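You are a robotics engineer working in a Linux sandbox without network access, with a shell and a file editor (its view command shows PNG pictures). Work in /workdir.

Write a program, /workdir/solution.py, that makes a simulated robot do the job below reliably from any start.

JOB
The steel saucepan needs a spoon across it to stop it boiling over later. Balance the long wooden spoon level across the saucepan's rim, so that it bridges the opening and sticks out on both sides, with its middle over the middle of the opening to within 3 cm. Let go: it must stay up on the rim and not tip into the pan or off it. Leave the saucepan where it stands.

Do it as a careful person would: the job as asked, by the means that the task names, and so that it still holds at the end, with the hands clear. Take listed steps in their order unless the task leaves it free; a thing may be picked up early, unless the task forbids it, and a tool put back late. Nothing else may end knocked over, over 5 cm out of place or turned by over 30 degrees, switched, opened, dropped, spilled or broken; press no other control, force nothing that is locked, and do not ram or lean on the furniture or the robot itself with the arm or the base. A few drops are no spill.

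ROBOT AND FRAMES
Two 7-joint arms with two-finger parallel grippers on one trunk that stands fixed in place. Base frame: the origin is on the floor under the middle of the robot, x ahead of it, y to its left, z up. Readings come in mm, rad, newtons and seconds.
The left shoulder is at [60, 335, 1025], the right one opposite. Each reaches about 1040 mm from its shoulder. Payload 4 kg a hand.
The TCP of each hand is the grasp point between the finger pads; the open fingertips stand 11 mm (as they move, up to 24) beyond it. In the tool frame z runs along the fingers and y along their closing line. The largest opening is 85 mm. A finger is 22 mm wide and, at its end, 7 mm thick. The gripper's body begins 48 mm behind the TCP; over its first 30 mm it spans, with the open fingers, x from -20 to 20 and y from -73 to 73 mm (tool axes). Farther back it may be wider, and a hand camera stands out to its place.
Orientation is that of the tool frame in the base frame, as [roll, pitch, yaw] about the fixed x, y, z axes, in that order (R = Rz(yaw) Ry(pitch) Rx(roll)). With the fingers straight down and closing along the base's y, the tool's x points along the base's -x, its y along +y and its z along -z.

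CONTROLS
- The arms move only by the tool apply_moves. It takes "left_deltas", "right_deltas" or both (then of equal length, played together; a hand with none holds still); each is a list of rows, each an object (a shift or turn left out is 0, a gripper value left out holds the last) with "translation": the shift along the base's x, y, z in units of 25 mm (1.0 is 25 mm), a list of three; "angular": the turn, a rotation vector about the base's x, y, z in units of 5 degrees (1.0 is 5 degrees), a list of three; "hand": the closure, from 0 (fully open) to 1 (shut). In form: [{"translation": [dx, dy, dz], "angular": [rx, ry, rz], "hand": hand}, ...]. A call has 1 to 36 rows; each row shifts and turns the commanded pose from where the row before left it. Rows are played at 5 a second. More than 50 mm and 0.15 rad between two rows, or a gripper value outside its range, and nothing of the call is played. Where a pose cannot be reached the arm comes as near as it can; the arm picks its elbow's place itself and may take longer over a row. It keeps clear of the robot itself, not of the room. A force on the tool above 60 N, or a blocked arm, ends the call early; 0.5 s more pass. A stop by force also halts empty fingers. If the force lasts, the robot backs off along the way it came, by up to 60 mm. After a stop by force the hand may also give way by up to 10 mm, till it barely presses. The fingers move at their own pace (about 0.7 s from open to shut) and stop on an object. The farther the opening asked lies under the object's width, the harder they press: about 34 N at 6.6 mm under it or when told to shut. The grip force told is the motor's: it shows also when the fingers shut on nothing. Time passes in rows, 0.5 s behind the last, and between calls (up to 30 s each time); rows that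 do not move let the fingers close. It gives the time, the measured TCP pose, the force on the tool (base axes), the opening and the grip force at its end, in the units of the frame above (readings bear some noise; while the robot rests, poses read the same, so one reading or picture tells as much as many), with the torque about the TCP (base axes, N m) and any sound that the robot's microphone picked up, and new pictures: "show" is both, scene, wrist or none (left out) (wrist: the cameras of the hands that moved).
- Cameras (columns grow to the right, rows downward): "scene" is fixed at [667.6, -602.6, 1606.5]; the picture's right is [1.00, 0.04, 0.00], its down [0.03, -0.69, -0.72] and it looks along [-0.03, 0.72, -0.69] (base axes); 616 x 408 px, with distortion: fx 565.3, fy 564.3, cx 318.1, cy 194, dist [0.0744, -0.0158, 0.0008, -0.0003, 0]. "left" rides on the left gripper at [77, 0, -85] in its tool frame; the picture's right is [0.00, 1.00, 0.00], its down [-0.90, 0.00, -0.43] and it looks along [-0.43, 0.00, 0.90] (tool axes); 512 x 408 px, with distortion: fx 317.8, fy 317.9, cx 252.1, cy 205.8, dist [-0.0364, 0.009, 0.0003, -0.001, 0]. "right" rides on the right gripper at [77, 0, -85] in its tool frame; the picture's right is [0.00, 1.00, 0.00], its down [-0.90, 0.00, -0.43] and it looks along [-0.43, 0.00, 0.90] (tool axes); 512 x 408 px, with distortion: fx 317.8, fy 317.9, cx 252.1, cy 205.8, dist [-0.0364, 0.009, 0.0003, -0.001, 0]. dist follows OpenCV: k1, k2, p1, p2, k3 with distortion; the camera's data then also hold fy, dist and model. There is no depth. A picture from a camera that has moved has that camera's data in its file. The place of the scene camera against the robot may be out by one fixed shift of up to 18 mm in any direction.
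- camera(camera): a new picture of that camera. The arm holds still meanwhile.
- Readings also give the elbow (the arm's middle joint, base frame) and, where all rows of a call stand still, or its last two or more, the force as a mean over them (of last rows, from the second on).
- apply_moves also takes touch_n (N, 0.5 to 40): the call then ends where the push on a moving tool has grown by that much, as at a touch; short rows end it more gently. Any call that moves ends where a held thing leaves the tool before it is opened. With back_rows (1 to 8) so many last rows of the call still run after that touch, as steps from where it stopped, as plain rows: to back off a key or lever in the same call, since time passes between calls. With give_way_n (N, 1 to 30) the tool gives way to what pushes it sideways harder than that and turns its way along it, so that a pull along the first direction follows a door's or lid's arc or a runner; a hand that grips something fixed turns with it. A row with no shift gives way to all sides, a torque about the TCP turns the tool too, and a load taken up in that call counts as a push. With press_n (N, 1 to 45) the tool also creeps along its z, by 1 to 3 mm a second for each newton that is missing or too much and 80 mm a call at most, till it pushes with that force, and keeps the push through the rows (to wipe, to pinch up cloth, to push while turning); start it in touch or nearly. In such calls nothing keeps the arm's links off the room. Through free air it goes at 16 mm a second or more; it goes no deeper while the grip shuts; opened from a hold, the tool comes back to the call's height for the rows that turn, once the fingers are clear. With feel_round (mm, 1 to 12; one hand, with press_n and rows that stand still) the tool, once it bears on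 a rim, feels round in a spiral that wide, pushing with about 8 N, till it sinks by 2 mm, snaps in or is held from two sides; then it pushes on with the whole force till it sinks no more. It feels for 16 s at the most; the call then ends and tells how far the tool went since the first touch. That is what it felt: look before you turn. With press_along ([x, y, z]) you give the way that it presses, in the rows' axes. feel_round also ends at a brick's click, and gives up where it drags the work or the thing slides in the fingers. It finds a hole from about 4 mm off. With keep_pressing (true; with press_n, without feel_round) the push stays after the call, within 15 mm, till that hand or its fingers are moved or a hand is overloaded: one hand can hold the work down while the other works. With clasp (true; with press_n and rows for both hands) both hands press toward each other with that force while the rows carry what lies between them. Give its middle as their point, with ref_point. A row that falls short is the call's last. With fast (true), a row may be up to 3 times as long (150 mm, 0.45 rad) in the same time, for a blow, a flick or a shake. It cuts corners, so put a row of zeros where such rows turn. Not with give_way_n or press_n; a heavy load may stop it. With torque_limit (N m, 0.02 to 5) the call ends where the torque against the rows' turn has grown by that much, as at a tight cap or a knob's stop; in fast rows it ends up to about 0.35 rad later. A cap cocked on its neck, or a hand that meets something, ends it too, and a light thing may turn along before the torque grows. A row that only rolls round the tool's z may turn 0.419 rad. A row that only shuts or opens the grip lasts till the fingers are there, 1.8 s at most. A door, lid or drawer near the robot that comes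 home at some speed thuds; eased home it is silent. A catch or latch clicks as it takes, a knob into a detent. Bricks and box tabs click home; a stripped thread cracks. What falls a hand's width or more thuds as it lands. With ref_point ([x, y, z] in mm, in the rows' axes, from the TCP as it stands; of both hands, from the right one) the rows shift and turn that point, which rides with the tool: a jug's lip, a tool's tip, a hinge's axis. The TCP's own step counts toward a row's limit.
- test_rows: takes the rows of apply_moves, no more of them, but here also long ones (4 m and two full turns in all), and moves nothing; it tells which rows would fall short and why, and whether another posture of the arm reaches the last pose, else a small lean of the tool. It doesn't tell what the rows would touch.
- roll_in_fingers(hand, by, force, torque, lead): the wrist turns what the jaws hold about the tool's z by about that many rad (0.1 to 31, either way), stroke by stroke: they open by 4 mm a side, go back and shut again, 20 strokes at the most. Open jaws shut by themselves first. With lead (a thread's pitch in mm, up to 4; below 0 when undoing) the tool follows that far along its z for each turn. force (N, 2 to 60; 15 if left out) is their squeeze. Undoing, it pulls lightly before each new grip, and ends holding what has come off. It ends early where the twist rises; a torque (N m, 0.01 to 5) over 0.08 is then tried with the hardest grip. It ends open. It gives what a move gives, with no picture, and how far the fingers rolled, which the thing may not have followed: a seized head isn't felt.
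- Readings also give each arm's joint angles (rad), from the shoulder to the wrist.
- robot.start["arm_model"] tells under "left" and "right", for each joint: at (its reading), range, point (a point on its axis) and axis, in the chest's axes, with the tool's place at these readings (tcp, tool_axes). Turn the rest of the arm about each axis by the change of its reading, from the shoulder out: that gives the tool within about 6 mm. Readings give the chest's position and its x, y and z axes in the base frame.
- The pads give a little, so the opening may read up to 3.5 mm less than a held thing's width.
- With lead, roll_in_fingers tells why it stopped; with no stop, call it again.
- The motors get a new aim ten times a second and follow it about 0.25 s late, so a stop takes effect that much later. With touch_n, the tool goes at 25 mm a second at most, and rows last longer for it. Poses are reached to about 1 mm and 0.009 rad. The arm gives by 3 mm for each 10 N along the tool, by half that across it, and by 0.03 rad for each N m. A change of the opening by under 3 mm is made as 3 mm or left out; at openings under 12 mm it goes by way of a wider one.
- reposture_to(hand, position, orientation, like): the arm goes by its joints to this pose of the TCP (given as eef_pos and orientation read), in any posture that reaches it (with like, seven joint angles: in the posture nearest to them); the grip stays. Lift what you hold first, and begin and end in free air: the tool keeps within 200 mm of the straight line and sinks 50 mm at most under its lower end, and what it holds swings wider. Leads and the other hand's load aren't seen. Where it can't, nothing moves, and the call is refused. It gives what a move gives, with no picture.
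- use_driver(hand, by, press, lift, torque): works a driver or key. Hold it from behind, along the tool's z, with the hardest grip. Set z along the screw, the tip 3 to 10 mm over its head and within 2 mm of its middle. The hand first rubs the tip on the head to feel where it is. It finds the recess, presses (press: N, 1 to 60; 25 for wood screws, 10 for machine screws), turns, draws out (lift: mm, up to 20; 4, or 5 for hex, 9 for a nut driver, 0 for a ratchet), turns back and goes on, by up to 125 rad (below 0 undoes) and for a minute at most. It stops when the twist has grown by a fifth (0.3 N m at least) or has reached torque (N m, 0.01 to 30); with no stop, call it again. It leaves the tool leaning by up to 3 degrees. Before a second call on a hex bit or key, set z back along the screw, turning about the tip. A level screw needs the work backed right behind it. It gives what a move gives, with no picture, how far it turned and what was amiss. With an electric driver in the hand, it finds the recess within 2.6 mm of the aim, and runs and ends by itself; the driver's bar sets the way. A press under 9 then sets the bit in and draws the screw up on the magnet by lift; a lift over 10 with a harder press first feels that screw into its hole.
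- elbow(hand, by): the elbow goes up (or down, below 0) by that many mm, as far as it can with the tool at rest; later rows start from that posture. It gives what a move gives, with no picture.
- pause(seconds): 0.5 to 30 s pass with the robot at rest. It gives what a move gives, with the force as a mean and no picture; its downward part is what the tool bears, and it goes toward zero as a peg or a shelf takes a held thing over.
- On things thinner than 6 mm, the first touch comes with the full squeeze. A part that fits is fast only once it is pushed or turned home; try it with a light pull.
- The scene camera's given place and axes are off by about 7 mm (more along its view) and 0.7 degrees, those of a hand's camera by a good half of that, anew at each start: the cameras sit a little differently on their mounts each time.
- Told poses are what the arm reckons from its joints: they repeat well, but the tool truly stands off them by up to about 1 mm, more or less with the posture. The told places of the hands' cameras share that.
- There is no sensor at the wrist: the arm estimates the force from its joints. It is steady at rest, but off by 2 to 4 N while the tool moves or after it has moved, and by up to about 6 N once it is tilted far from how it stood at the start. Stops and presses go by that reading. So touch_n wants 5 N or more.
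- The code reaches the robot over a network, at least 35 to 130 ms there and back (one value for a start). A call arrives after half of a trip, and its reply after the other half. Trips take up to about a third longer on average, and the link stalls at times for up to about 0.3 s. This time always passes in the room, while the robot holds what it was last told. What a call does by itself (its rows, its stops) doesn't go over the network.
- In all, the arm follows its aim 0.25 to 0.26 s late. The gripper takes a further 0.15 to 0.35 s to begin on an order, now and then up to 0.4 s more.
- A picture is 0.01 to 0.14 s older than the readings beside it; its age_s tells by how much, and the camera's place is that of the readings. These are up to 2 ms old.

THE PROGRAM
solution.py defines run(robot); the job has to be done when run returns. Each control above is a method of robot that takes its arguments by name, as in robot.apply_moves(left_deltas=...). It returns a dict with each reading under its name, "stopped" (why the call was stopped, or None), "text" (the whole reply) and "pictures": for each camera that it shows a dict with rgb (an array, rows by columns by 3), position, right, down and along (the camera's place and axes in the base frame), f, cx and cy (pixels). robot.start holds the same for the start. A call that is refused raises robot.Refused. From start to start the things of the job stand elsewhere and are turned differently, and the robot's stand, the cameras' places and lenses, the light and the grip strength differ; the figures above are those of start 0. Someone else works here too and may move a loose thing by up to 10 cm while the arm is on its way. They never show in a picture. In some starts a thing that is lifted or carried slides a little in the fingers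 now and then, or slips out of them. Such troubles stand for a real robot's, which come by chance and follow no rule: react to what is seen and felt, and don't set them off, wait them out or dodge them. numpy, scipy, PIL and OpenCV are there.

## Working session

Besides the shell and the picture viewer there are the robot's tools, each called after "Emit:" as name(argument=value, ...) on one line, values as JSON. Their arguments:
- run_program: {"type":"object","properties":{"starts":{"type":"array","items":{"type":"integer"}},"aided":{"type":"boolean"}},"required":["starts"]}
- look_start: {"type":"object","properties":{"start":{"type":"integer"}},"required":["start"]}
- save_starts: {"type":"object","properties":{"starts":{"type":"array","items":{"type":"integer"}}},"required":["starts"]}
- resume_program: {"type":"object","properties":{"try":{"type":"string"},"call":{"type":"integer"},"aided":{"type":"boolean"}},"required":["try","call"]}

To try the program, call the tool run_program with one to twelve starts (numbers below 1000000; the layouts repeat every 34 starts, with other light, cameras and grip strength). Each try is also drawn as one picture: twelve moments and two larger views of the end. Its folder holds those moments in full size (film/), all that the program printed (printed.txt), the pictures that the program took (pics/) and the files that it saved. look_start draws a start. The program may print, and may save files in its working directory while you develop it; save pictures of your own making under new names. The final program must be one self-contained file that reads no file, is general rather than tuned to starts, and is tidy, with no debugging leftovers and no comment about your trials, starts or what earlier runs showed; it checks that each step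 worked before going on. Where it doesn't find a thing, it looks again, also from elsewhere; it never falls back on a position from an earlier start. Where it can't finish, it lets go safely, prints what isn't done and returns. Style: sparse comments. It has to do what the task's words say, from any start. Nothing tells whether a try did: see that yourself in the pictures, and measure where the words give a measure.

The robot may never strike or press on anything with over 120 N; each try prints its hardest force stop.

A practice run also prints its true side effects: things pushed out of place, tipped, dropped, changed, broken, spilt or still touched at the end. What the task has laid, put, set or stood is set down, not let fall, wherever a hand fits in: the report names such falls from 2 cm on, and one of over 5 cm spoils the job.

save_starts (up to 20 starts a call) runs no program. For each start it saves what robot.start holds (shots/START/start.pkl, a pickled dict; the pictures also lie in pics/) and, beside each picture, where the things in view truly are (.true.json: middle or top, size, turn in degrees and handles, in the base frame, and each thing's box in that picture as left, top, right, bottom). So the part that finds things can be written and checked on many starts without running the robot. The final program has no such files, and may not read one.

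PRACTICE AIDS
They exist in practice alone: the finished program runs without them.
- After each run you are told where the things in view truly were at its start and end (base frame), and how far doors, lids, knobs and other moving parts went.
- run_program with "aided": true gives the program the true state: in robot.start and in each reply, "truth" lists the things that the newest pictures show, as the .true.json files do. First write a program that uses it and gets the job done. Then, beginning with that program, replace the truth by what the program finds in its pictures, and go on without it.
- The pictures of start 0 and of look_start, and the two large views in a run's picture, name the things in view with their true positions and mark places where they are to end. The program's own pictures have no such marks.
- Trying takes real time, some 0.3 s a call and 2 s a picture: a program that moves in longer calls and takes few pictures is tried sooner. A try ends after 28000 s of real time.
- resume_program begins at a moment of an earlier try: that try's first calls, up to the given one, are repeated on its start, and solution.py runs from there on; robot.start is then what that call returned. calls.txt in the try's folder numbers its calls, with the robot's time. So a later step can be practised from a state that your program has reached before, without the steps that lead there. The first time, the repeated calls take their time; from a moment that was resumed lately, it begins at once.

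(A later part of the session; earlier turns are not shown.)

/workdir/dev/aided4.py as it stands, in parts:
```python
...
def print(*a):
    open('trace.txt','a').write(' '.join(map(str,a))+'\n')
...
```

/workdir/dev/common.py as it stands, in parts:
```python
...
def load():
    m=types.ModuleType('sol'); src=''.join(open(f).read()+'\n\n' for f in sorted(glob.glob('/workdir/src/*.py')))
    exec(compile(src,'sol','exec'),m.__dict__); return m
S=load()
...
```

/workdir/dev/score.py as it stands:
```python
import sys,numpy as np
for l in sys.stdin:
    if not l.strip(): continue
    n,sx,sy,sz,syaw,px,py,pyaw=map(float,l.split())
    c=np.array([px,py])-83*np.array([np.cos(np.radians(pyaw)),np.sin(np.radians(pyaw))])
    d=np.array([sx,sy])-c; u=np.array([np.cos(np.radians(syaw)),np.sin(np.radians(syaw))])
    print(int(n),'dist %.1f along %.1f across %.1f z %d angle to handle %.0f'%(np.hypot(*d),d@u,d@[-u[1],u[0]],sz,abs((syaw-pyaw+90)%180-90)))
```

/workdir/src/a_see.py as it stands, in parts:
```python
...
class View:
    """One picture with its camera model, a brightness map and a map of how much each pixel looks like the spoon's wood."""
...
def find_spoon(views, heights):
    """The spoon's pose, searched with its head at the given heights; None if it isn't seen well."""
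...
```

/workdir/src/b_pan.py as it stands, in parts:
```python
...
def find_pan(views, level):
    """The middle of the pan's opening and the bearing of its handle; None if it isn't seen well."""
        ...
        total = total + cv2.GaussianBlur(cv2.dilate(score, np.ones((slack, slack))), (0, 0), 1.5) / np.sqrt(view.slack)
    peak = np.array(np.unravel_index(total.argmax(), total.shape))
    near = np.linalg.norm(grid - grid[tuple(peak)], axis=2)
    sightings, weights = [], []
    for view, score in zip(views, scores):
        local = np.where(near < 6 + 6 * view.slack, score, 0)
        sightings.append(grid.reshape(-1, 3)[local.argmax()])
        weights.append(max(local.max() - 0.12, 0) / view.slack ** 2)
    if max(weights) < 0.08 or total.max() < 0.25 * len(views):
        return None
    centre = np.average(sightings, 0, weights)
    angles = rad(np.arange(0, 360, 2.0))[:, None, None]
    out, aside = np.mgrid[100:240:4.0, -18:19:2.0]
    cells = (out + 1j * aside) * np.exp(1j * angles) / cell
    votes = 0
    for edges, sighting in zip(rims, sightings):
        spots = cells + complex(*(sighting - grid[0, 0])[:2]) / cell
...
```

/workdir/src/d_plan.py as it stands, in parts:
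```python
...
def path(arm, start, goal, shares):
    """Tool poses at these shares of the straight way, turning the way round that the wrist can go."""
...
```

View /workdir/runs/017_start109/film.png

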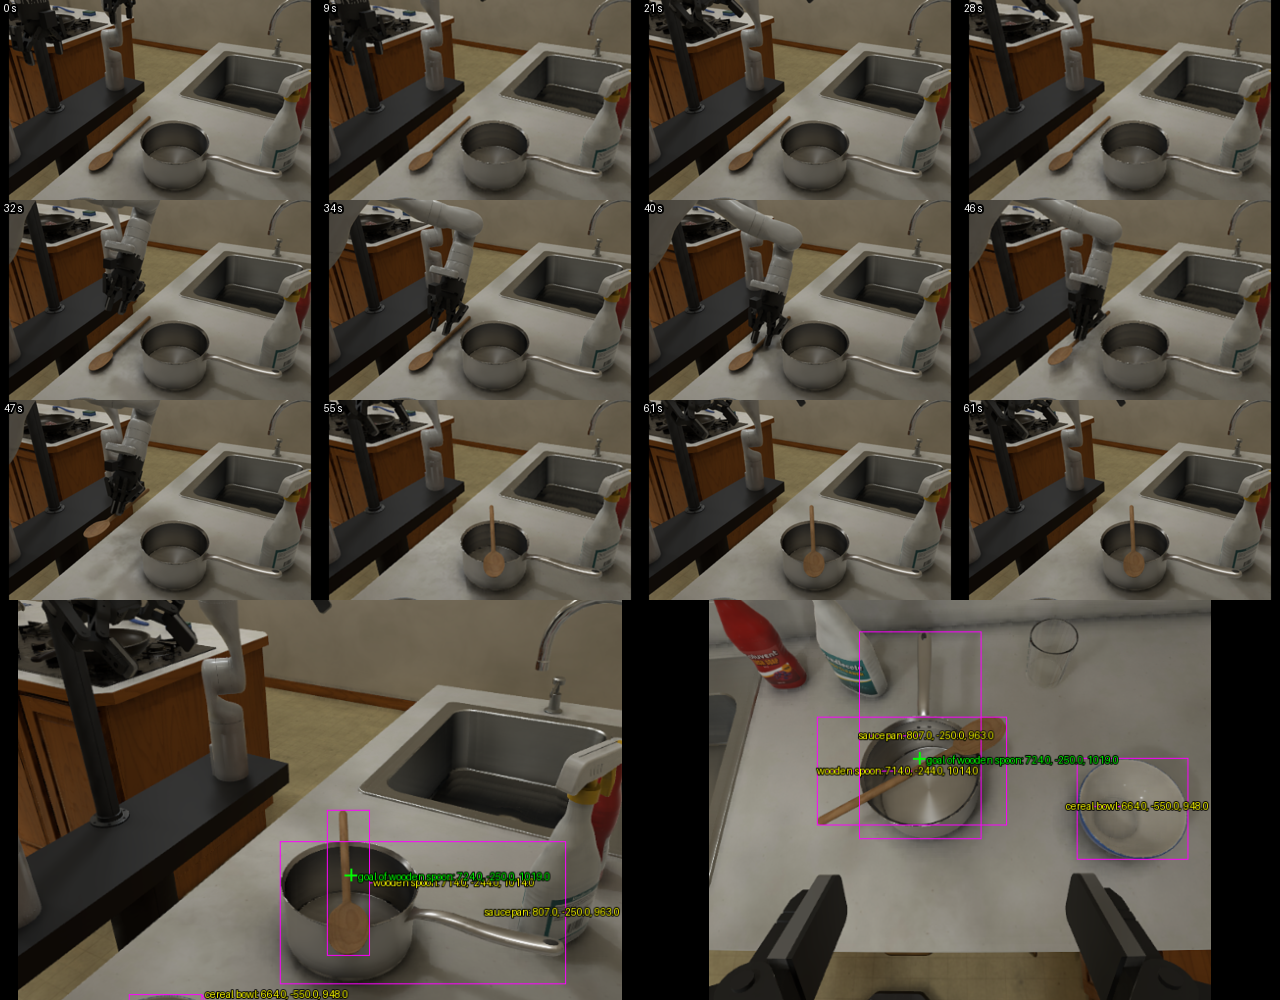

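Emit:
run_program(starts=[114,115,116,117,118,119,120,121,122,123,124,125])

```text
start 114: the program ran to its end; ended at 68 s after 58 calls; force stops 0; side effects: none; picture: runs/018_start114/film.png
truly, at the start (base frame, mm): wooden spoon middle [750.0, 75.0, 922.0], turned -45.0 degrees; saucepan middle [742.0, 283.0, 963.0], turned 135.0 degrees
truly, at the end (base frame, mm): wooden spoon middle [792.0, 228.0, 1014.0], turned -11.0 degrees; saucepan middle [742.0, 283.0, 963.0], turned 135.0 degrees; spray bottle trigger middle [894.0, 501.0, 1139.0], turned to -0.0 degrees (shut 0.0, open 20.0); dish soap middle [805.0, 593.0, 1026.0], turned -45.0 degrees
truly, parts that move: spray bottle trigger turns from 0 (shut) to 20 (open) degrees: -0 at the start, -0 to -0 on the way, -0 at the end; towel drawer slides from 0 (shut) to 400 (open) mm: 0 at the start, 0 to 0 on the way, 0 at the end; tap spout turns from 0 (shut) to 60 (open) degrees: 0 at the start, 0 to 0 on the way, 0 at the end
The spoon lies across the rim, its middle 6 mm from the middle of the opening.

start 115: the program ran to its end; ended at 99 s after 85 calls; force stops 0; side effects: none; picture: runs/018_start115/film.png
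truly, at the start (base frame, mm): wooden spoon middle [515.0, 97.0, 922.0], turned -90.0 degrees; saucepan middle [743.0, -200.0, 963.0], turned 0.0 degrees; cereal bowl middle [600.0, -500.0, 948.0], turned -180.0 degrees
truly, at the end (base frame, mm): wooden spoon middle [659.0, -195.0, 1014.0], turned -78.0 degrees; saucepan middle [743.0, -200.0, 963.0], turned 0.0 degrees; cereal bowl middle [600.0, -500.0, 948.0], turned -180.0 degrees; spray bottle trigger middle [919.0, -28.0, 1139.0], turned to -0.0 degrees (shut 0.0, open 20.0)
truly, parts that move: towel drawer slides from 0 (shut) to 400 (open) mm: 0 at the start, 0 to 0 on the way, 0 at the end; spray bottle trigger turns from 0 (shut) to 20 (open) degrees: -0 at the start, -0 to -0 on the way, -0 at the end
Looking again: the spoon isn't where it was seen.
The spoon lies across the rim, its middle 4 mm from the middle of the opening.

start 116: the program ran to its end; ended at 71 s after 60 calls; force stops 0; side effects: none; picture: runs/018_start116/film.png
truly, at the start (base frame, mm): wooden spoon middle [570.0, 44.0, 922.0], turned -90.0 degrees; saucepan middle [843.0, -220.0, 963.0], turned 0.0 degrees
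truly, at the end (base frame, mm): wooden spoon middle [754.0, -215.0, 1014.0], turned -61.0 degrees; saucepan middle [843.0, -220.0, 963.0], turned 0.0 degrees; cereal bowl middle [700.0, -520.0, 948.0], turned 180.0 degrees
truly, parts that move: towel drawer slides from 0 (shut) to 400 (open) mm: 0 at the start, 0 to 0 on the way, 0 at the end; spray bottle trigger turns from 0 (shut) to 20 (open) degrees: -0 at the start, -0 to -0 on the way, -0 at the end
The spoon lies across the rim, its middle 2 mm from the middle of the opening.

start 117: the program ran to its end; ended at 75 s after 61 calls; force stops 0; side effects: none; picture: runs/018_start117/film.png
truly, at the start (base frame, mm): wooden spoon middle [818.0, 16.0, 922.0], turned -90.0 degrees; saucepan middle [692.0, -266.0, 963.0], turned -175.0 degrees
truly, at the end (base frame, mm): wooden spoon middle [769.0, -255.0, 1014.0], turned -48.0 degrees; saucepan middle [692.0, -266.0, 963.0], turned -175.0 degrees
truly, parts that move: spray bottle trigger turns from 0 (shut) to 20 (open) degrees: -0 at the start, -0 to -0 on the way, -0 at the end; towel drawer slides from 0 (shut) to 400 (open) mm: 0 at the start, 0 to 0 on the way, 0 at the end; tap lever turns from 0 (shut) to 40 (open) degrees: -0 at the start, -0 to -0 on the way, -0 at the end
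The spoon lies across the rim, its middle 6 mm from the middle of the opening.

start 118: the program ran to its end; ended at 73 s after 60 calls; force stops 0; side effects: none; picture: runs/018_start118/film.png
truly, at the start (base frame, mm): wooden spoon middle [579.0, -79.0, 922.0], turned -90.0 degrees; saucepan middle [843.0, -294.0, 963.0], turned 0.0 degrees; cereal bowl middle [700.0, -594.0, 948.0], turned -180.0 degrees
truly, at the end (base frame, mm): wooden spoon middle [762.0, -289.0, 1014.0], turned -120.0 degrees; saucepan middle [843.0, -294.0, 963.0], turned 0.0 degrees
truly, parts that move: towel drawer slides from 0 (shut) to 400 (open) mm: 0 at the start, 0 to 0 on the way, 0 at the end; spray bottle trigger turns from 0 (shut) to 20 (open) degrees: -0 at the start, -0 to -0 on the way, -0 at the end
The spoon lies across the rim, its middle 5 mm from the middle of the opening.

start 119: the program ran to its end; ended at 76 s after 60 calls; force stops 0; side effects: none; picture: runs/018_start119/film.png
truly, at the start (base frame, mm): wooden spoon middle [578.0, -4.0, 922.0], turned -90.0 degrees; saucepan middle [697.0, -322.0, 963.0], turned 0.0 degrees; cereal bowl middle [700.0, -524.0, 948.0], turned 180.0 degrees
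truly, at the end (base frame, mm): wooden spoon middle [610.0, -320.0, 1014.0], turned -43.0 degrees; saucepan middle [697.0, -322.0, 963.0], turned 0.0 degrees; cereal bowl middle [700.0, -524.0, 948.0], turned 180.0 degrees
truly, parts that move: towel drawer slides from 0 (shut) to 400 (open) mm: 0 at the start, 0 to 0 on the way, 0 at the end
The spoon lies across the rim, its middle 1 mm from the middle of the opening.

start 120: the program ran to its end; ended at 95 s after 84 calls; force stops 0; side effects: none; picture: runs/018_start120/film.png
truly, at the start (base frame, mm): wooden spoon middle [565.0, -25.0, 922.0], turned -90.0 degrees; saucepan middle [811.0, -200.0, 963.0], turned 0.0 degrees; cereal bowl middle [668.0, -500.0, 948.0], turned 180.0 degrees
truly, at the end (base frame, mm): wooden spoon middle [723.0, -197.0, 1014.0], turned -59.0 degrees; saucepan middle [811.0, -200.0, 963.0], turned 0.0 degrees; cereal bowl middle [668.0, -500.0, 948.0], turned 180.0 degrees
truly, parts that move: towel drawer slides from 0 (shut) to 400 (open) mm: 0 at the start, 0 to 0 on the way, 0 at the end; spray bottle trigger turns from 0 (shut) to 20 (open) degrees: -0 at the start, -0 to -0 on the way, -0 at the end
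Looking again: the spoon isn't where it was seen.
The spoon lies across the rim, its middle 6 mm from the middle of the opening.

start 121: the program ran to its end; ended at 111 s after 93 calls; force stops 0; side effects: none; picture: runs/018_start121/film.png
truly, at the start (base frame, mm): wooden spoon middle [530.0, 122.0, 922.0], turned -90.0 degrees; saucepan middle [676.0, -227.0, 963.0], turned -83.0 degrees; cereal bowl middle [606.0, -500.0, 948.0], turned 180.0 degrees
truly, at the end (base frame, mm): wooden spoon middle [657.0, -141.0, 1014.0], turned -48.0 degrees; saucepan middle [676.0, -227.0, 963.0], turned -83.0 degrees; cereal bowl middle [606.0, -500.0, 948.0], turned 180.0 degrees; spray bottle trigger middle [924.0, -28.0, 1139.0], turned to -0.0 degrees (shut 0.0, open 20.0)
truly, parts that move: towel drawer slides from 0 (shut) to 400 (open) mm: 0 at the start, 0 to 0 on the way, 0 at the end; spray bottle trigger turns from 0 (shut) to 20 (open) degrees: -0 at the start, -0 to -0 on the way, -0 at the end
Looking again: the spoon slipped out of the fingers.
The spoon lies across the rim, its middle 10 mm from the middle of the opening.

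start 122: the program ran to its end; ended at 71 s after 59 calls; force stops 0; side effects: none; picture: runs/018_start122/film.png
truly, at the start (base frame, mm): wooden spoon middle [526.0, -288.0, 922.0], turned -90.0 degrees; saucepan middle [726.0, -213.0, 963.0], turned 77.0 degrees
truly, at the end (base frame, mm): wooden spoon middle [705.0, -287.0, 1014.0], turned -66.0 degrees; saucepan middle [726.0, -213.0, 963.0], turned 77.0 degrees
truly, parts that move: towel drawer slides from 0 (shut) to 400 (open) mm: 0 at the start, 0 to 0 on the way, 0 at the end
The spoon lies across the rim, its middle 6 mm from the middle of the opening.

start 123: the program ran to its end; ended at 171 s after 127 calls; force stops 0; side effects: none; picture: runs/018_start123/film.png
truly, at the start (base frame, mm): wooden spoon middle [510.0, -30.0, 922.0], turned -90.0 degrees; saucepan middle [605.0, -328.0, 963.0], turned 8.0 degrees; cereal bowl middle [581.0, -550.0, 948.0], turned 180.0 degrees
truly, at the end (base frame, mm): wooden spoon middle [523.0, -330.0, 1014.0], turned -90.0 degrees; saucepan middle [605.0, -328.0, 963.0], turned 8.0 degrees; cereal bowl middle [581.0, -550.0, 948.0], turned 180.0 degrees; spray bottle trigger middle [900.0, -78.0, 1139.0], turned to -0.0 degrees (shut 0.0, open 20.0)
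truly, parts that move: spray bottle trigger turns from 0 (shut) to 20 (open) degrees: -0 at the start, -0 to -0 on the way, -0 at the end; towel drawer slides from 0 (shut) to 400 (open) mm: 0 at the start, 0 to 0 on the way, 0 at the end
Looking again: the spoon slipped out of the fingers.
Looking again: the spoon slipped out of the fingers.
The spoon lies across the rim, its middle 8 mm from the middle of the opening.

start 124: the program ran to its end; ended at 74 s after 61 calls; force stops 0; side effects: none; picture: runs/018_start124/film.png
truly, at the start (base frame, mm): wooden spoon middle [789.0, -5.0, 923.0], turned -90.0 degrees; saucepan middle [843.0, -285.0, 963.0], turned 0.0 degrees
truly, at the end (base frame, mm): wooden spoon middle [754.0, -281.0, 1014.0], turned -42.0 degrees; saucepan middle [843.0, -285.0, 963.0], turned 0.0 degrees
truly, parts that move: spray bottle trigger turns from 0 (shut) to 20 (open) degrees: -0 at the start, -0 to -0 on the way, -0 at the end; towel drawer slides from 0 (shut) to 400 (open) mm: 0 at the start, 0 to 0 on the way, 0 at the end; tap lever turns from 0 (shut) to 40 (open) degrees: -0 at the start, -0 to -0 on the way, -0 at the end; tap spout turns from 0 (shut) to 60 (open) degrees: 0 at the start, 0 to 0 on the way, 0 at the end
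The spoon lies across the rim, its middle 7 mm from the middle of the opening.

start 125: the program ran to its end; ended at 89 s after 78 calls; force stops 0; side effects: none; picture: runs/018_start125/film.png
truly, at the start (base frame, mm): wooden spoon middle [668.0, 52.0, 923.0], turned -90.0 degrees; saucepan middle [724.0, -287.0, 963.0], turned 1.0 degrees
truly, at the end (base frame, mm): wooden spoon middle [636.0, -278.0, 1014.0], turned -72.0 degrees; saucepan middle [724.0, -287.0, 963.0], turned 1.0 degrees; cereal bowl middle [619.0, -500.0, 948.0], turned 180.0 degrees
truly, parts that move: spray bottle trigger turns from 0 (shut) to 20 (open) degrees: -0 at the start, -0 to -0 on the way, -0 at the end; towel drawer slides from 0 (shut) to 400 (open) mm: 0 at the start, 0 to 0 on the way, 0 at the end
The spoon lies across the rim, its middle 11 mm from the middle of the opening.
```

Emit:
run_program(starts=[126,127,128,129,130,131,132,133,134,135,1000,2001])

```text
start 126: the program ran to its end; ended at 71 s after 59 calls; force stops 0; side effects: none; picture: runs/019_start126/film.png
truly, at the start (base frame, mm): wooden spoon middle [561.0, 56.0, 923.0], turned -90.0 degrees; saucepan middle [705.0, -200.0, 963.0], turned 0.0 degrees; cereal bowl middle [562.0, -500.0, 948.0], turned 180.0 degrees
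truly, at the end (base frame, mm): wooden spoon middle [619.0, -194.0, 1014.0], turned -84.0 degrees; saucepan middle [705.0, -200.0, 963.0], turned 0.0 degrees; spray bottle trigger middle [881.0, -28.0, 1139.0], turned to -0.0 degrees (shut 0.0, open 20.0); cereal bowl middle [562.0, -500.0, 948.0], turned 180.0 degrees
truly, parts that move: spray bottle trigger turns from 0 (shut) to 20 (open) degrees: -0 at the start, -0 to -0 on the way, -0 at the end; towel drawer slides from 0 (shut) to 400 (open) mm: 0 at the start, 0 to 0 on the way, 0 at the end
The spoon lies across the rim, its middle 8 mm from the middle of the opening.

start 127: the program ran to its end; ended at 70 s after 59 calls; force stops 0; side effects: none; picture: runs/019_start127/film.png
truly, at the start (base frame, mm): wooden spoon middle [661.0, -18.0, 922.0], turned -90.0 degrees; saucepan middle [872.0, -150.0, 963.0], turned 0.0 degrees
truly, at the end (base frame, mm): wooden spoon middle [781.0, -146.0, 1014.0], turned -48.0 degrees; saucepan middle [872.0, -150.0, 963.0], turned 0.0 degrees; cereal bowl middle [729.0, -450.0, 948.0], turned -180.0 degrees
truly, parts that move: towel drawer slides from 0 (shut) to 400 (open) mm: 0 at the start, 0 to 0 on the way, 0 at the end; spray bottle trigger turns from 0 (shut) to 20 (open) degrees: -0 at the start, -0 to -0 on the way, -0 at the end
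The spoon lies across the rim, its middle 8 mm from the middle of the opening.

start 128: the program ran to its end; ended at 72 s after 59 calls; force stops 0; side effects: none; picture: runs/019_start128/film.png
truly, at the start (base frame, mm): wooden spoon middle [546.0, -20.0, 922.0], turned -90.0 degrees; saucepan middle [739.0, -200.0, 963.0], turned 0.0 degrees; cereal bowl middle [596.0, -500.0, 948.0], turned -180.0 degrees
truly, at the end (base frame, mm): wooden spoon middle [653.0, -195.0, 1014.0], turned -72.0 degrees; saucepan middle [739.0, -200.0, 963.0], turned 0.0 degrees; cereal bowl middle [596.0, -500.0, 948.0], turned -180.0 degrees; spray bottle trigger middle [915.0, -28.0, 1139.0], turned to -0.0 degrees (shut 0.0, open 20.0)
truly, parts that move: spray bottle trigger turns from 0 (shut) to 20 (open) degrees: -0 at the start, -0 to -0 on the way, -0 at the end; towel drawer slides from 0 (shut) to 400 (open) mm: 0 at the start, 0 to 0 on the way, 0 at the end
The spoon lies across the rim, its middle 6 mm from the middle of the opening.

start 129: the program ran to its end; ended at 74 s after 59 calls; force stops 0; side effects: none; picture: runs/019_start129/film.png
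truly, at the start (base frame, mm): wooden spoon middle [668.0, -174.0, 922.0], turned -90.0 degrees; saucepan middle [893.0, -235.0, 963.0], turned 0.0 degrees
truly, at the end (base frame, mm): wooden spoon middle [802.0, -228.0, 1014.0], turned -48.0 degrees; saucepan middle [893.0, -235.0, 963.0], turned 0.0 degrees
truly, parts that move: towel drawer slides from 0 (shut) to 400 (open) mm: 0 at the start, 0 to 0 on the way, 0 at the end
The spoon lies across the rim, its middle 6 mm from the middle of the opening.

start 130: the program ran to its end; ended at 74 s after 59 calls; force stops 0; side effects: none; picture: runs/019_start130/film.png
truly, at the start (base frame, mm): wooden spoon middle [510.0, -128.0, 922.0], turned -90.0 degrees; saucepan middle [728.0, -83.0, 963.0], turned 71.0 degrees
truly, at the end (base frame, mm): wooden spoon middle [697.0, -154.0, 1014.0], turned -66.0 degrees; saucepan middle [728.0, -83.0, 963.0], turned 71.0 degrees
truly, parts that move: towel drawer slides from 0 (shut) to 400 (open) mm: 0 at the start, 0 to 0 on the way, 0 at the end
The spoon lies across the rim, its middle 7 mm from the middle of the opening.

start 131: the program ran to its end; ended at 72 s after 60 calls; force stops 0; side effects: none; picture: runs/019_start131/film.png
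truly, at the start (base frame, mm): wooden spoon middle [587.0, 22.0, 922.0], turned -90.0 degrees; saucepan middle [826.0, -227.0, 963.0], turned -86.0 degrees
truly, at the end (base frame, mm): wooden spoon middle [819.0, -133.0, 1014.0], turned -42.0 degrees; saucepan middle [826.0, -227.0, 963.0], turned -86.0 degrees; cereal bowl middle [702.0, -500.0, 948.0], turned -180.0 degrees
truly, parts that move: towel drawer slides from 0 (shut) to 400 (open) mm: 0 at the start, 0 to 0 on the way, 0 at the end; spray bottle trigger turns from 0 (shut) to 20 (open) degrees: -0 at the start, -0 to -0 on the way, -0 at the end
The spoon lies across the rim, its middle 14 mm from the middle of the opening.

start 132: the program ran to its end; ended at 72 s after 59 calls; force stops 0; side effects: none; picture: runs/019_start132/film.png
truly, at the start (base frame, mm): wooden spoon middle [628.0, 103.0, 923.0], turned -90.0 degrees; saucepan middle [696.0, -150.0, 963.0], turned 0.0 degrees; cereal bowl middle [553.0, -450.0, 948.0], turned 180.0 degrees
truly, at the end (base frame, mm): wooden spoon middle [612.0, -144.0, 1014.0], turned -84.0 degrees; saucepan middle [696.0, -150.0, 963.0], turned 0.0 degrees; spray bottle trigger middle [872.0, 22.0, 1139.0], turned to -0.0 degrees (shut 0.0, open 20.0); cereal bowl middle [553.0, -450.0, 948.0], turned 180.0 degrees; spray bottle middle [853.0, -10.0, 1049.0], turned -120.0 degrees
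truly, parts that move: spray bottle trigger turns from 0 (shut) to 20 (open) degrees: -0 at the start, -0 to -0 on the way, -0 at the end; towel drawer slides from 0 (shut) to 400 (open) mm: 0 at the start, 0 to 0 on the way, 0 at the end
The spoon lies across the rim, its middle 6 mm from the middle of the opening.

start 133: the program ran to its end; ended at 71 s after 60 calls; force stops 0; side effects: none; picture: runs/019_start133/film.png
truly, at the start (base frame, mm): wooden spoon middle [510.0, 119.0, 922.0], turned -90.0 degrees; saucepan middle [682.0, -109.0, 963.0], turned 91.0 degrees; cereal bowl middle [552.0, -450.0, 948.0], turned 180.0 degrees
truly, at the end (base frame, mm): wooden spoon middle [678.0, -187.0, 1014.0], turned -48.0 degrees; saucepan middle [682.0, -109.0, 963.0], turned 91.0 degrees; cereal bowl middle [552.0, -450.0, 948.0], turned 180.0 degrees; spray bottle trigger middle [871.0, 22.0, 1139.0], turned to -0.0 degrees (shut 0.0, open 20.0); spray bottle middle [852.0, -10.0, 1049.0], turned -120.0 degrees
truly, parts that move: spray bottle trigger turns from 0 (shut) to 20 (open) degrees: -0 at the start, -0 to -0 on the way, -0 at the end; towel drawer slides from 0 (shut) to 400 (open) mm: 0 at the start, 0 to 0 on the way, 0 at the end
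The spoon lies across the rim, its middle 4 mm from the middle of the opening.

start 134: the program ran to its end; ended at 74 s after 59 calls; force stops 0; side effects: none; picture: runs/019_start134/film.png
truly, at the start (base frame, mm): wooden spoon middle [570.0, -96.0, 922.0], turned -90.0 degrees; saucepan middle [843.0, -230.0, 963.0], turned 0.0 degrees
truly, at the end (base frame, mm): wooden spoon middle [752.0, -226.0, 1014.0], turned -54.0 degrees; saucepan middle [843.0, -230.0, 963.0], turned 0.0 degrees; cereal bowl middle [700.0, -530.0, 948.0], turned -180.0 degrees
truly, parts that move: towel drawer slides from 0 (shut) to 400 (open) mm: 0 at the start, 0 to 0 on the way, 0 at the end
The spoon lies across the rim, its middle 10 mm from the middle of the opening.

start 135: the program ran to its end; ended at 76 s after 59 calls; force stops 0; side effects: none; picture: runs/019_start135/film.png
truly, at the start (base frame, mm): wooden spoon middle [518.0, 67.0, 922.0], turned -90.0 degrees; saucepan middle [673.0, -74.0, 963.0], turned 82.0 degrees; cereal bowl middle [573.0, -500.0, 948.0], turned 180.0 degrees
truly, at the end (base frame, mm): wooden spoon middle [658.0, -153.0, 1014.0], turned -60.0 degrees; saucepan middle [673.0, -74.0, 963.0], turned 82.0 degrees; spray bottle trigger middle [892.0, -28.0, 1139.0], turned to -0.0 degrees (shut 0.0, open 20.0); cereal bowl middle [573.0, -500.0, 948.0], turned 180.0 degrees
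truly, parts that move: spray bottle trigger turns from 0 (shut) to 20 (open) degrees: -0 at the start, -0 to -0 on the way, -0 at the end; towel drawer slides from 0 (shut) to 400 (open) mm: 0 at the start, 0 to 0 on the way, 0 at the end
The spoon lies across the rim, its middle 1 mm from the middle of the opening.

start 1000: the program ran to its end; ended at 156 s after 126 calls; force stops 0; side effects: none; picture: runs/019_start1000/film.png
truly, at the start (base frame, mm): wooden spoon middle [570.0, 44.0, 922.0], turned -90.0 degrees; saucepan middle [843.0, -220.0, 963.0], turned 0.0 degrees
truly, at the end (base frame, mm): wooden spoon middle [750.0, -216.0, 1014.0], turned -41.0 degrees; saucepan middle [843.0, -220.0, 963.0], turned 0.0 degrees; cereal bowl middle [700.0, -520.0, 948.0], turned 180.0 degrees
truly, parts that move: towel drawer slides from 0 (shut) to 400 (open) mm: 0 at the start, 0 to 0 on the way, 0 at the end; spray bottle trigger turns from 0 (shut) to 20 (open) degrees: -0 at the start, -0 to -0 on the way, -0 at the end
Looking again: the spoon slipped out of the fingers.
Looking again: the spoon slipped out of the fingers.
The spoon lies across the rim, its middle 11 mm from the middle of the opening.

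start 2001: the program ran to its end; ended at 115 s after 93 calls; force stops 0; side effects: none; picture: runs/019_start2001/film.png
truly, at the start (base frame, mm): wooden spoon middle [587.0, 22.0, 922.0], turned -90.0 degrees; saucepan middle [826.0, -227.0, 963.0], turned -86.0 degrees
truly, at the end (base frame, mm): wooden spoon middle [813.0, -140.0, 1014.0], turned -36.0 degrees; saucepan middle [826.0, -227.0, 963.0], turned -86.0 degrees; cereal bowl middle [702.0, -500.0, 948.0], turned -180.0 degrees
truly, parts that move: towel drawer slides from 0 (shut) to 400 (open) mm: 0 at the start, 0 to 0 on the way, 0 at the end
Looking again: the spoon slipped out of the fingers.
The spoon lies across the rim, its middle 1 mm from the middle of the opening.
```

```bash
cd /workdir && python dev/score.py <<'E'
114 792 228 1014 -11 742 283 135
115 659 -195 1014 -78 743 -200 0
116 754 -215 1014 -61 843 -220 0
117 769 -255 1014 -48 692 -266 -175
118 762 -289 1014 -120 843 -294 0
119 610 -320 1014 -43 697 -322 0
120 723 -197 1014 -59 811 -200 0
121 657 -141 1014 -48 676 -227 -83
122 705 -287 1014 -66 726 -213 77
123 523 -330 1014 -90 605 -328 8
124 754 -281 1014 -42 843 -285 0
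125 636 -278 1014 -72 724 -287 1
126 619 -194 1014 -84 705 -200 0
127 781 -146 1014 -48 872 -150 0
128 653 -195 1014 -72 739 -200 0
129 802 -228 1014 -48 893 -235 0
130 697 -154 1014 -66 728 -83 71
131 819 -133 1014 -42 826 -227 -86
132 612 -144 1014 -84 696 -150 0
133 678 -187 1014 -48 682 -109 91
134 752 -226 1014 -54 843 -230 0
135 658 -153 1014 -60 673 -74 82
1000 750 -216 1014 -41 843 -220 0
2001 813 -140 1014 -36 826 -227 -86
E
awk '{printf "%s:%s:%s ", $1,$2,substr($4,1,3)}' runs/018_start125/calls.txt
```

```text
114 dist 9.4 along -9.2 across 2.0 z 1014 angle to handle 34
115 dist 5.1 along -5.1 across 0.1 z 1014 angle to handle 78
116 dist 7.8 along -7.3 across -2.8 z 1014 angle to handle 61
117 dist 6.8 along -6.6 across -1.7 z 1014 angle to handle 53
118 dist 5.4 along -5.3 across -0.8 z 1014 angle to handle 60
119 dist 4.5 along -4.3 across -1.3 z 1014 angle to handle 43
120 dist 5.8 along -5.1 across -2.7 z 1014 angle to handle 59
121 dist 9.6 along -8.6 across -4.2 z 1014 angle to handle 35
122 dist 7.3 along -7.2 across 0.7 z 1014 angle to handle 37
123 dist 9.6 along -9.6 across 0.2 z 1014 angle to handle 82
124 dist 7.2 along -7.1 across -1.0 z 1014 angle to handle 42
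125 dist 11.6 along -11.5 across -1.5 z 1014 angle to handle 73
126 dist 6.7 along -6.3 across -2.4 z 1014 angle to handle 84
127 dist 8.9 along -8.3 across -3.3 z 1014 angle to handle 48
128 dist 5.8 along -5.7 across -1.3 z 1014 angle to handle 72
129 dist 10.6 along -10.6 across -1.3 z 1014 angle to handle 48
130 dist 8.5 along -8.4 across -0.6 z 1014 angle to handle 43
131 dist 11.3 along -8.4 across 7.5 z 1014 angle to handle 44
132 dist 6.1 along -6.1 across -0.4 z 1014 angle to handle 84
133 dist 7.4 along -7.4 across -0.7 z 1014 angle to handle 41
134 dist 8.9 along -7.9 across -4.1 z 1014 angle to handle 54
135 dist 4.7 along -4.5 across -1.4 z 1014 angle to handle 38
1000 dist 10.8 along -10.2 across -3.5 z 1014 angle to handle 41
2001 dist 8.3 along -8.3 across -0.8 z 1014 angle to handle 50
1:8.5:rep 2:19.1:rep 3:19.8:app 4:20.6:app 5:20.6:cam 6:20.7:cam 7:21.8:app 8:23.0:app 9:23.0:cam 10:23.1:cam 11:23.1:cam 12:25.9:app 13:27.5:app 14:27.5:cam 15:27.6:cam 16:28.7:app 17:29.9:app 18:29.9:cam 19:30.0:cam 20:30.1:cam 21:33.7:app 22:36.0:app 23:36.1:cam 24:36.1:cam 25:37.5:app 26:38.7:app 27:38.8:cam 28:38.9:cam 29:38.9:cam 30:41.6:app 31:41.6:cam 32:43.1:app 33:43.1:cam 34:45.6:app 35:49.8:app 36:49.9:cam 37:50.0:cam 38:50.0:cam 39:51.9:app 40:52.0:cam 41:52.0:cam 42:52.1:cam 43:53.8:app 44:56.1:app 45:57.4:app 46:57.5:cam 47:57.5:cam 48:57.6:cam 49:61.3:app 50:62.5:app 51:63.4:app 52:65.0:app 53:65.0:cam 54:65.1:cam 55:65.1:cam 56:66.6:app 57:69.8:app 58:69.8:cam 59:69.9:cam 60:70.0:cam 61:71.4:app 62:72.3:app 63:75.3:app 64:76.8:app 65:76.8:cam 66:76.9:cam 67:76.9:cam 68:79.8:app 69:80.9:app 70:84.5:app 71:86.2:app 72:86.3:cam 73:86.3:cam 74:87.5:app 75:88.7:app 76:88.7:cam 77:88.8:cam 78:88.8:cam 
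```

View /workdir/runs/018_start125/film.png

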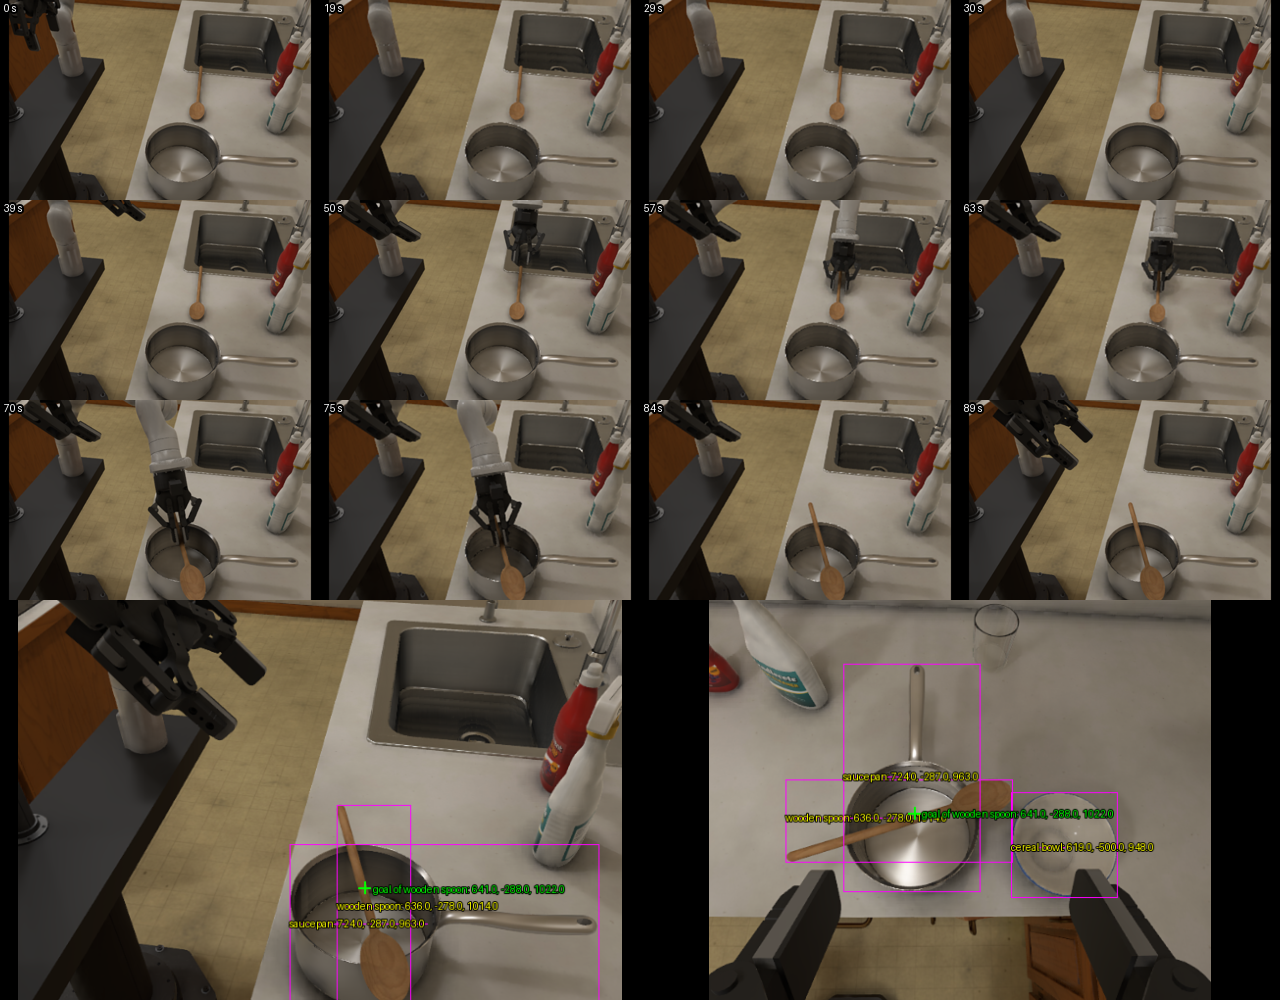

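View /workdir/runs/018_start123/film.png

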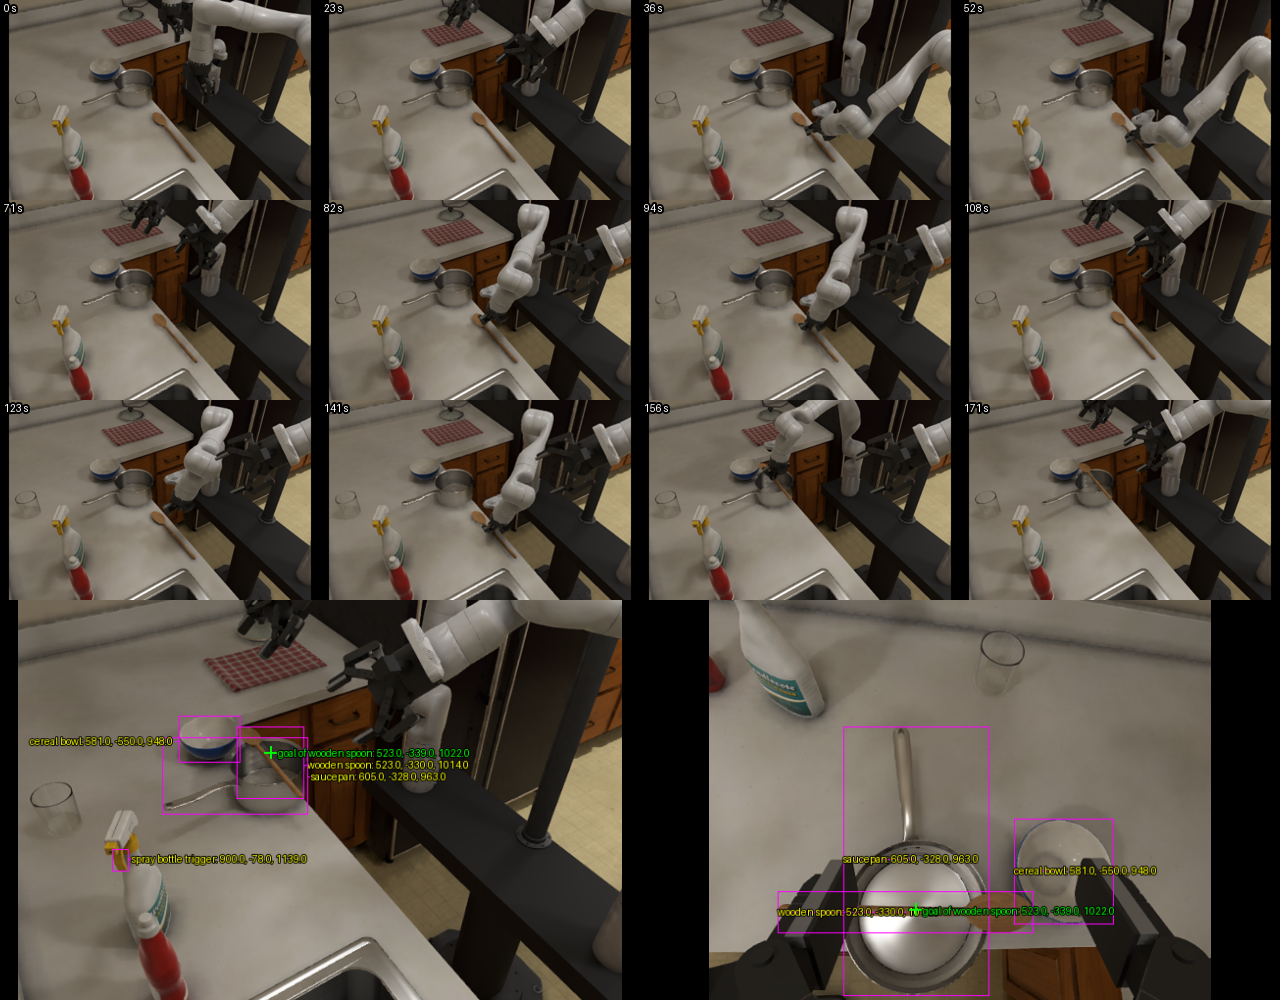

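```bash
cd /workdir && ls runs/018_start125/pics | head -40; cat dev/common.py
```

```text
000_left.json
000_left.png
000_right.json
000_right.png
000_scene.json
000_scene.png
007_left.json
007_left.png
008_right.json
008_right.png
011_left.json
011_left.png
012_right.json
012_right.png
013_scene.json
013_scene.png
016_left.json
016_left.png
017_right.json
017_right.png
021_left.json
021_left.png
022_right.json
022_right.png
023_scene.json
023_scene.png
027_left.json
027_left.png
028_right.json
028_right.png
031_left.json
031_left.png
032_right.json
032_right.png
033_scene.json
033_scene.png
035_left.json
035_left.png
037_right.json
037_right.png
import sys,glob,time; sys.path[:0]=['/workdir','/workdir/dev']
from data import *; from mont import mont
import types
def load():
    m=types.ModuleType('sol'); src=''.join(open(f).read()+'\n\n' for f in sorted(glob.glob('/workdir/src/*.py')))
    exec(compile(src,'sol','exec'),m.__dict__); return m
S=load()
np.set_printoptions(precision=1,suppress=True,linewidth=170)
def surveys():
    for run in sorted(glob.glob('runs/00[89]_*')+glob.glob('runs/010_*'),key=lambda r:int(r.split('start')[1])):
        V={}
        for tag,P,T,e in frames(run):
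            for k,p in P.items(): V[tag,k]=p
        yield run,V,T
def true_spoon(T):
    sp=T['wooden spoon']; c=np.array(sp['centre']); y=np.radians(sp['yaw']); h=np.array(sp['handles'][0])
    return c,y,h
```

```bash
cd /workdir && cat > dev/replay.py <<'E'
from common import *
import json,os,re,cv2
from PIL import Image
def pics(run):
    out=[]
    for f in sorted(glob.glob(run+'/pics/*.png')):
        b=os.path.basename(f)[:-4]; n,name=b.split('_')
        j=f[:-4]+'.json'
        d=json.load(open(j)); d['rgb']=np.array(Image.open(f).convert('RGB'))
        out.append((int(n),name,d))
    return out
def survey_sets(run):
    P=[p for p in pics(run) if p[0]>0]
    for i in range(len(P)-4):
        if [p[1] for p in P[i:i+5]]==['left','right','left','right','scene'] and P[i+1][0]-P[i][0]==1 and P[i+2][0]-P[i+1][0]>1:
            yield P[i:i+5]
if __name__=='__main__':
    for Q in survey_sets(sys.argv[1]):
        V=[S.View(n,d) for _,n,d in Q]
        sp=S.find_spoon(V,np.arange(700,1150,8.0))
        print(Q[0][0],None if sp is None else (sp.at,sp.axes[:,0]), S.find_pan(V,914))
E
cd dev && cd .. && python dev/replay.py runs/018_start125; cat runs/018_start125/pics/007_left.json | head -40; cat mont.py
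```

```text
7 (array([660.6,  54.7, 928.3]), array([-0., -1., -0.])) None
16 (array([661.5,  54.9, 926.3]), array([-0., -1., -0.])) None
27 (array([664. ,  53.4, 916. ]), array([-0., -1.,  0.])) Pan(at=array([ 633.7, -283.1, 1006.5]), heading=np.float64(0.0))
81 (array([ 629.4, -274. , 1018. ]), array([ 0.3, -1. , -0. ])) Pan(at=array([ 634.3, -283.7, 1006.5]), heading=np.float64(0.0))
{"position": [519.0, 420.2, 1408.9], "right": [0.0008, -0.9421, 0.3353], "down": [-0.9951, -0.0339, -0.0928], "along": [0.0988, -0.3336, -0.9375], "f": 317.8, "cx": 252.1, "cy": 205.8, "fy": 317.9, "dist": [-0.0364, 0.009, 0.0003, -0.001, 0], "model": "radial", "age_s": 0.046}import sys,cv2,numpy as np
def mont(files,out,cols=3,scale=1.0):
    ims=[]
    for f in files:
        im=cv2.imread(f) if isinstance(f,str) else f
        im=cv2.resize(im,None,fx=scale,fy=scale,interpolation=cv2.INTER_CUBIC if scale>=1 else cv2.INTER_AREA)
        if isinstance(f,str): cv2.putText(im,'/'.join(f.split('/')[-3::2]),(3,14),0,0.45,(0,255,255),1)
        ims.append(im)
    H=max(i.shape[0] for i in ims);W=max(i.shape[1] for i in ims)
    ims=[np.pad(i,((0,H-i.shape[0]),(0,W-i.shape[1]),(0,0))) for i in ims]
    while len(ims)%cols: ims.append(np.zeros_like(ims[0]))
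    cv2.imwrite(out,np.vstack([np.hstack(ims[r:r+cols]) for r in range(0,len(ims),cols)]))
if __name__=='__main__':
    mont(sys.argv[4:],sys.argv[1],int(sys.argv[2]),float(sys.argv[3]))
```

```bash
cd /workdir && r=runs/018_start125/pics; python mont.py mine/s125.png 3 0.85 $r/007_left.png $r/008_right.png $r/013_scene.png $r/011_left.png $r/012_right.png $r/022_right.png
cat > dev/t_pan_scores.py <<'E'
from replay import *
import inspect
src=open('src/b_pan.py').read().replace("    if max(weights) <","    DBG[:]=[total.max()/len(views),[w*v.slack**2+0.12 for w,v in zip(weights,views)],grid[tuple(peak)], np.where(near>40,total,0).max()/len(views)]\n    if max(weights) <")
S.DBG=[]; exec(src,S.__dict__)
if __name__=='__main__':
  for run in sys.argv[1:]:
    for Q in survey_sets(run):
        V=[S.View(n,d) for _,n,d in Q]
        p=S.find_pan(V,914); D=S.DBG
        print(run[5:],Q[0][0],'total %.3f second %.3f'%(D[0],D[3]),' '.join('%.2f'%w for w in D[1]),D[2],'NONE' if p is None else '')
E
python dev/t_pan_scores.py runs/018_start125
```

```text
018_start125 7 total 0.228 second 0.155 0.20 0.12 0.18 0.12 0.54 [ 636.  -284.  1004.5] NONE
018_start125 16 total 0.145 second 0.143 0.16 0.18 0.15 0.19 0.12 [ 696.   566.  1004.5] NONE
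018_start125 27 total 0.534 second 0.174 0.42 0.40 0.41 0.40 0.53 [ 636.  -286.  1004.5] 
018_start125 81 total 0.572 second 0.176 0.44 0.46 0.46 0.47 0.48 [ 636.  -284.  1004.5] 
```

View /workdir/mine/s125.png

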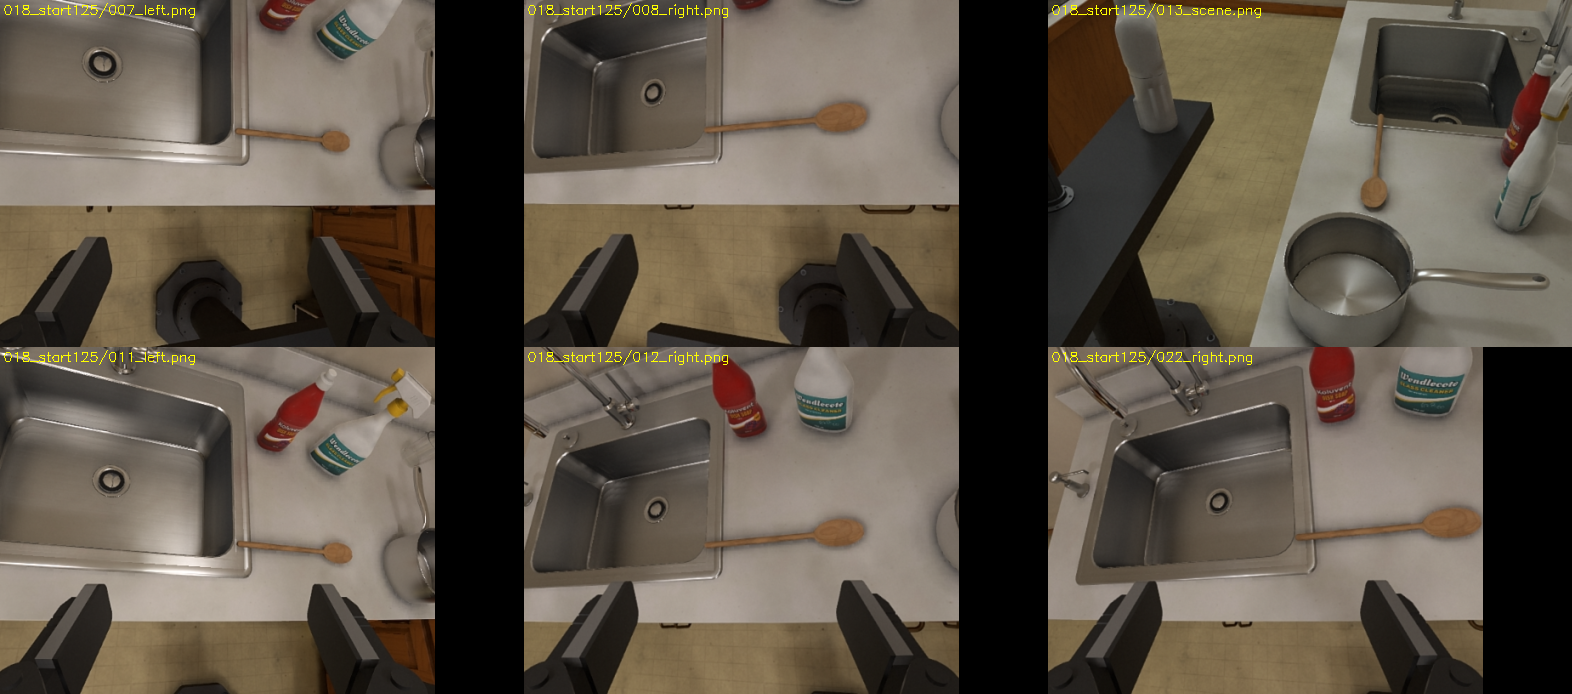

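```bash
cd /workdir && nproc; ls -d runs/01[789]_* | xargs -P 4 -n 9 python dev/t_pan_scores.py | sort -k4,4n | awk 'NR<=14 || NR%10==0'
```

```text
2
018_start125 16 total 0.145 second 0.143 0.16 0.18 0.15 0.19 0.12 [ 696.   566.  1004.5] NONE
018_start125 7 total 0.228 second 0.155 0.20 0.12 0.18 0.12 0.54 [ 636.  -284.  1004.5] NONE
017_start106 61 total 0.399 second 0.175 0.33 0.29 0.46 0.36 0.39 [ 822.  -120.  1004.5] 
019_start131 61 total 0.399 second 0.158 0.33 0.29 0.46 0.39 0.49 [ 824.  -144.  1004.5] 
019_start2001 99 total 0.416 second 0.134 0.38 0.30 0.47 0.38 0.43 [ 818.  -142.  1004.5] 
019_start1000 136 total 0.417 second 0.155 0.41 0.49 0.43 0.46 0.19 [ 758.  -218.  1004.5] 
019_start134 60 total 0.423 second 0.163 0.45 0.36 0.44 0.37 0.33 [ 758.  -230.  1004.5] 
017_start107 99 total 0.434 second 0.136 0.35 0.35 0.37 0.37 0.44 [ 762.  -314.  1004.5] 
019_start129 60 total 0.448 second 0.173 0.49 0.30 0.49 0.41 0.38 [ 810.  -234.  1004.5] 
017_start102 60 total 0.451 second 0.152 0.40 0.41 0.41 0.39 0.39 [ 714.  -146.  1004.5] 
017_start103 60 total 0.456 second 0.156 0.32 0.41 0.33 0.39 0.42 [ 680.  -154.  1004.5] 
018_start114 58 total 0.457 second 0.155 0.41 0.36 0.44 0.38 0.41 [ 804.   224.  1004.5] 
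018_start120 88 total 0.464 second 0.150 0.42 0.37 0.41 0.35 0.47 [ 728.  -202.  1004.5] 
019_start1000 80 total 0.467 second 0.188 0.49 0.53 0.48 0.52 0.23 [ 758.  -218.  1004.5] 
019_start2001 43 total 0.479 second 0.163 0.46 0.31 0.45 0.44 0.50 [ 818.  -142.  1004.5] 
018_start115 89 total 0.505 second 0.146 0.37 0.44 0.35 0.44 0.58 [ 660.  -192.  1004.5] 
017_start110 32 total 0.518 second 0.169 0.48 0.44 0.49 0.46 0.43 [ 782.  -228.  1004.5] 
018_start120 32 total 0.536 second 0.168 0.47 0.46 0.46 0.45 0.45 [ 726.  -202.  1004.5] 
018_start123 43 total 0.560 second 0.168 0.31 0.64 0.25 0.51 0.28 [ 522.  -342.  1004.5] 
019_start126 7 total 0.579 second 0.160 0.47 0.56 0.26 0.48 0.46 [ 626.  -202.  1004.5] 
018_start115 7 total 0.614 second 0.163 0.51 0.54 0.40 0.53 0.66 [ 660.  -192.  1004.5] 
```

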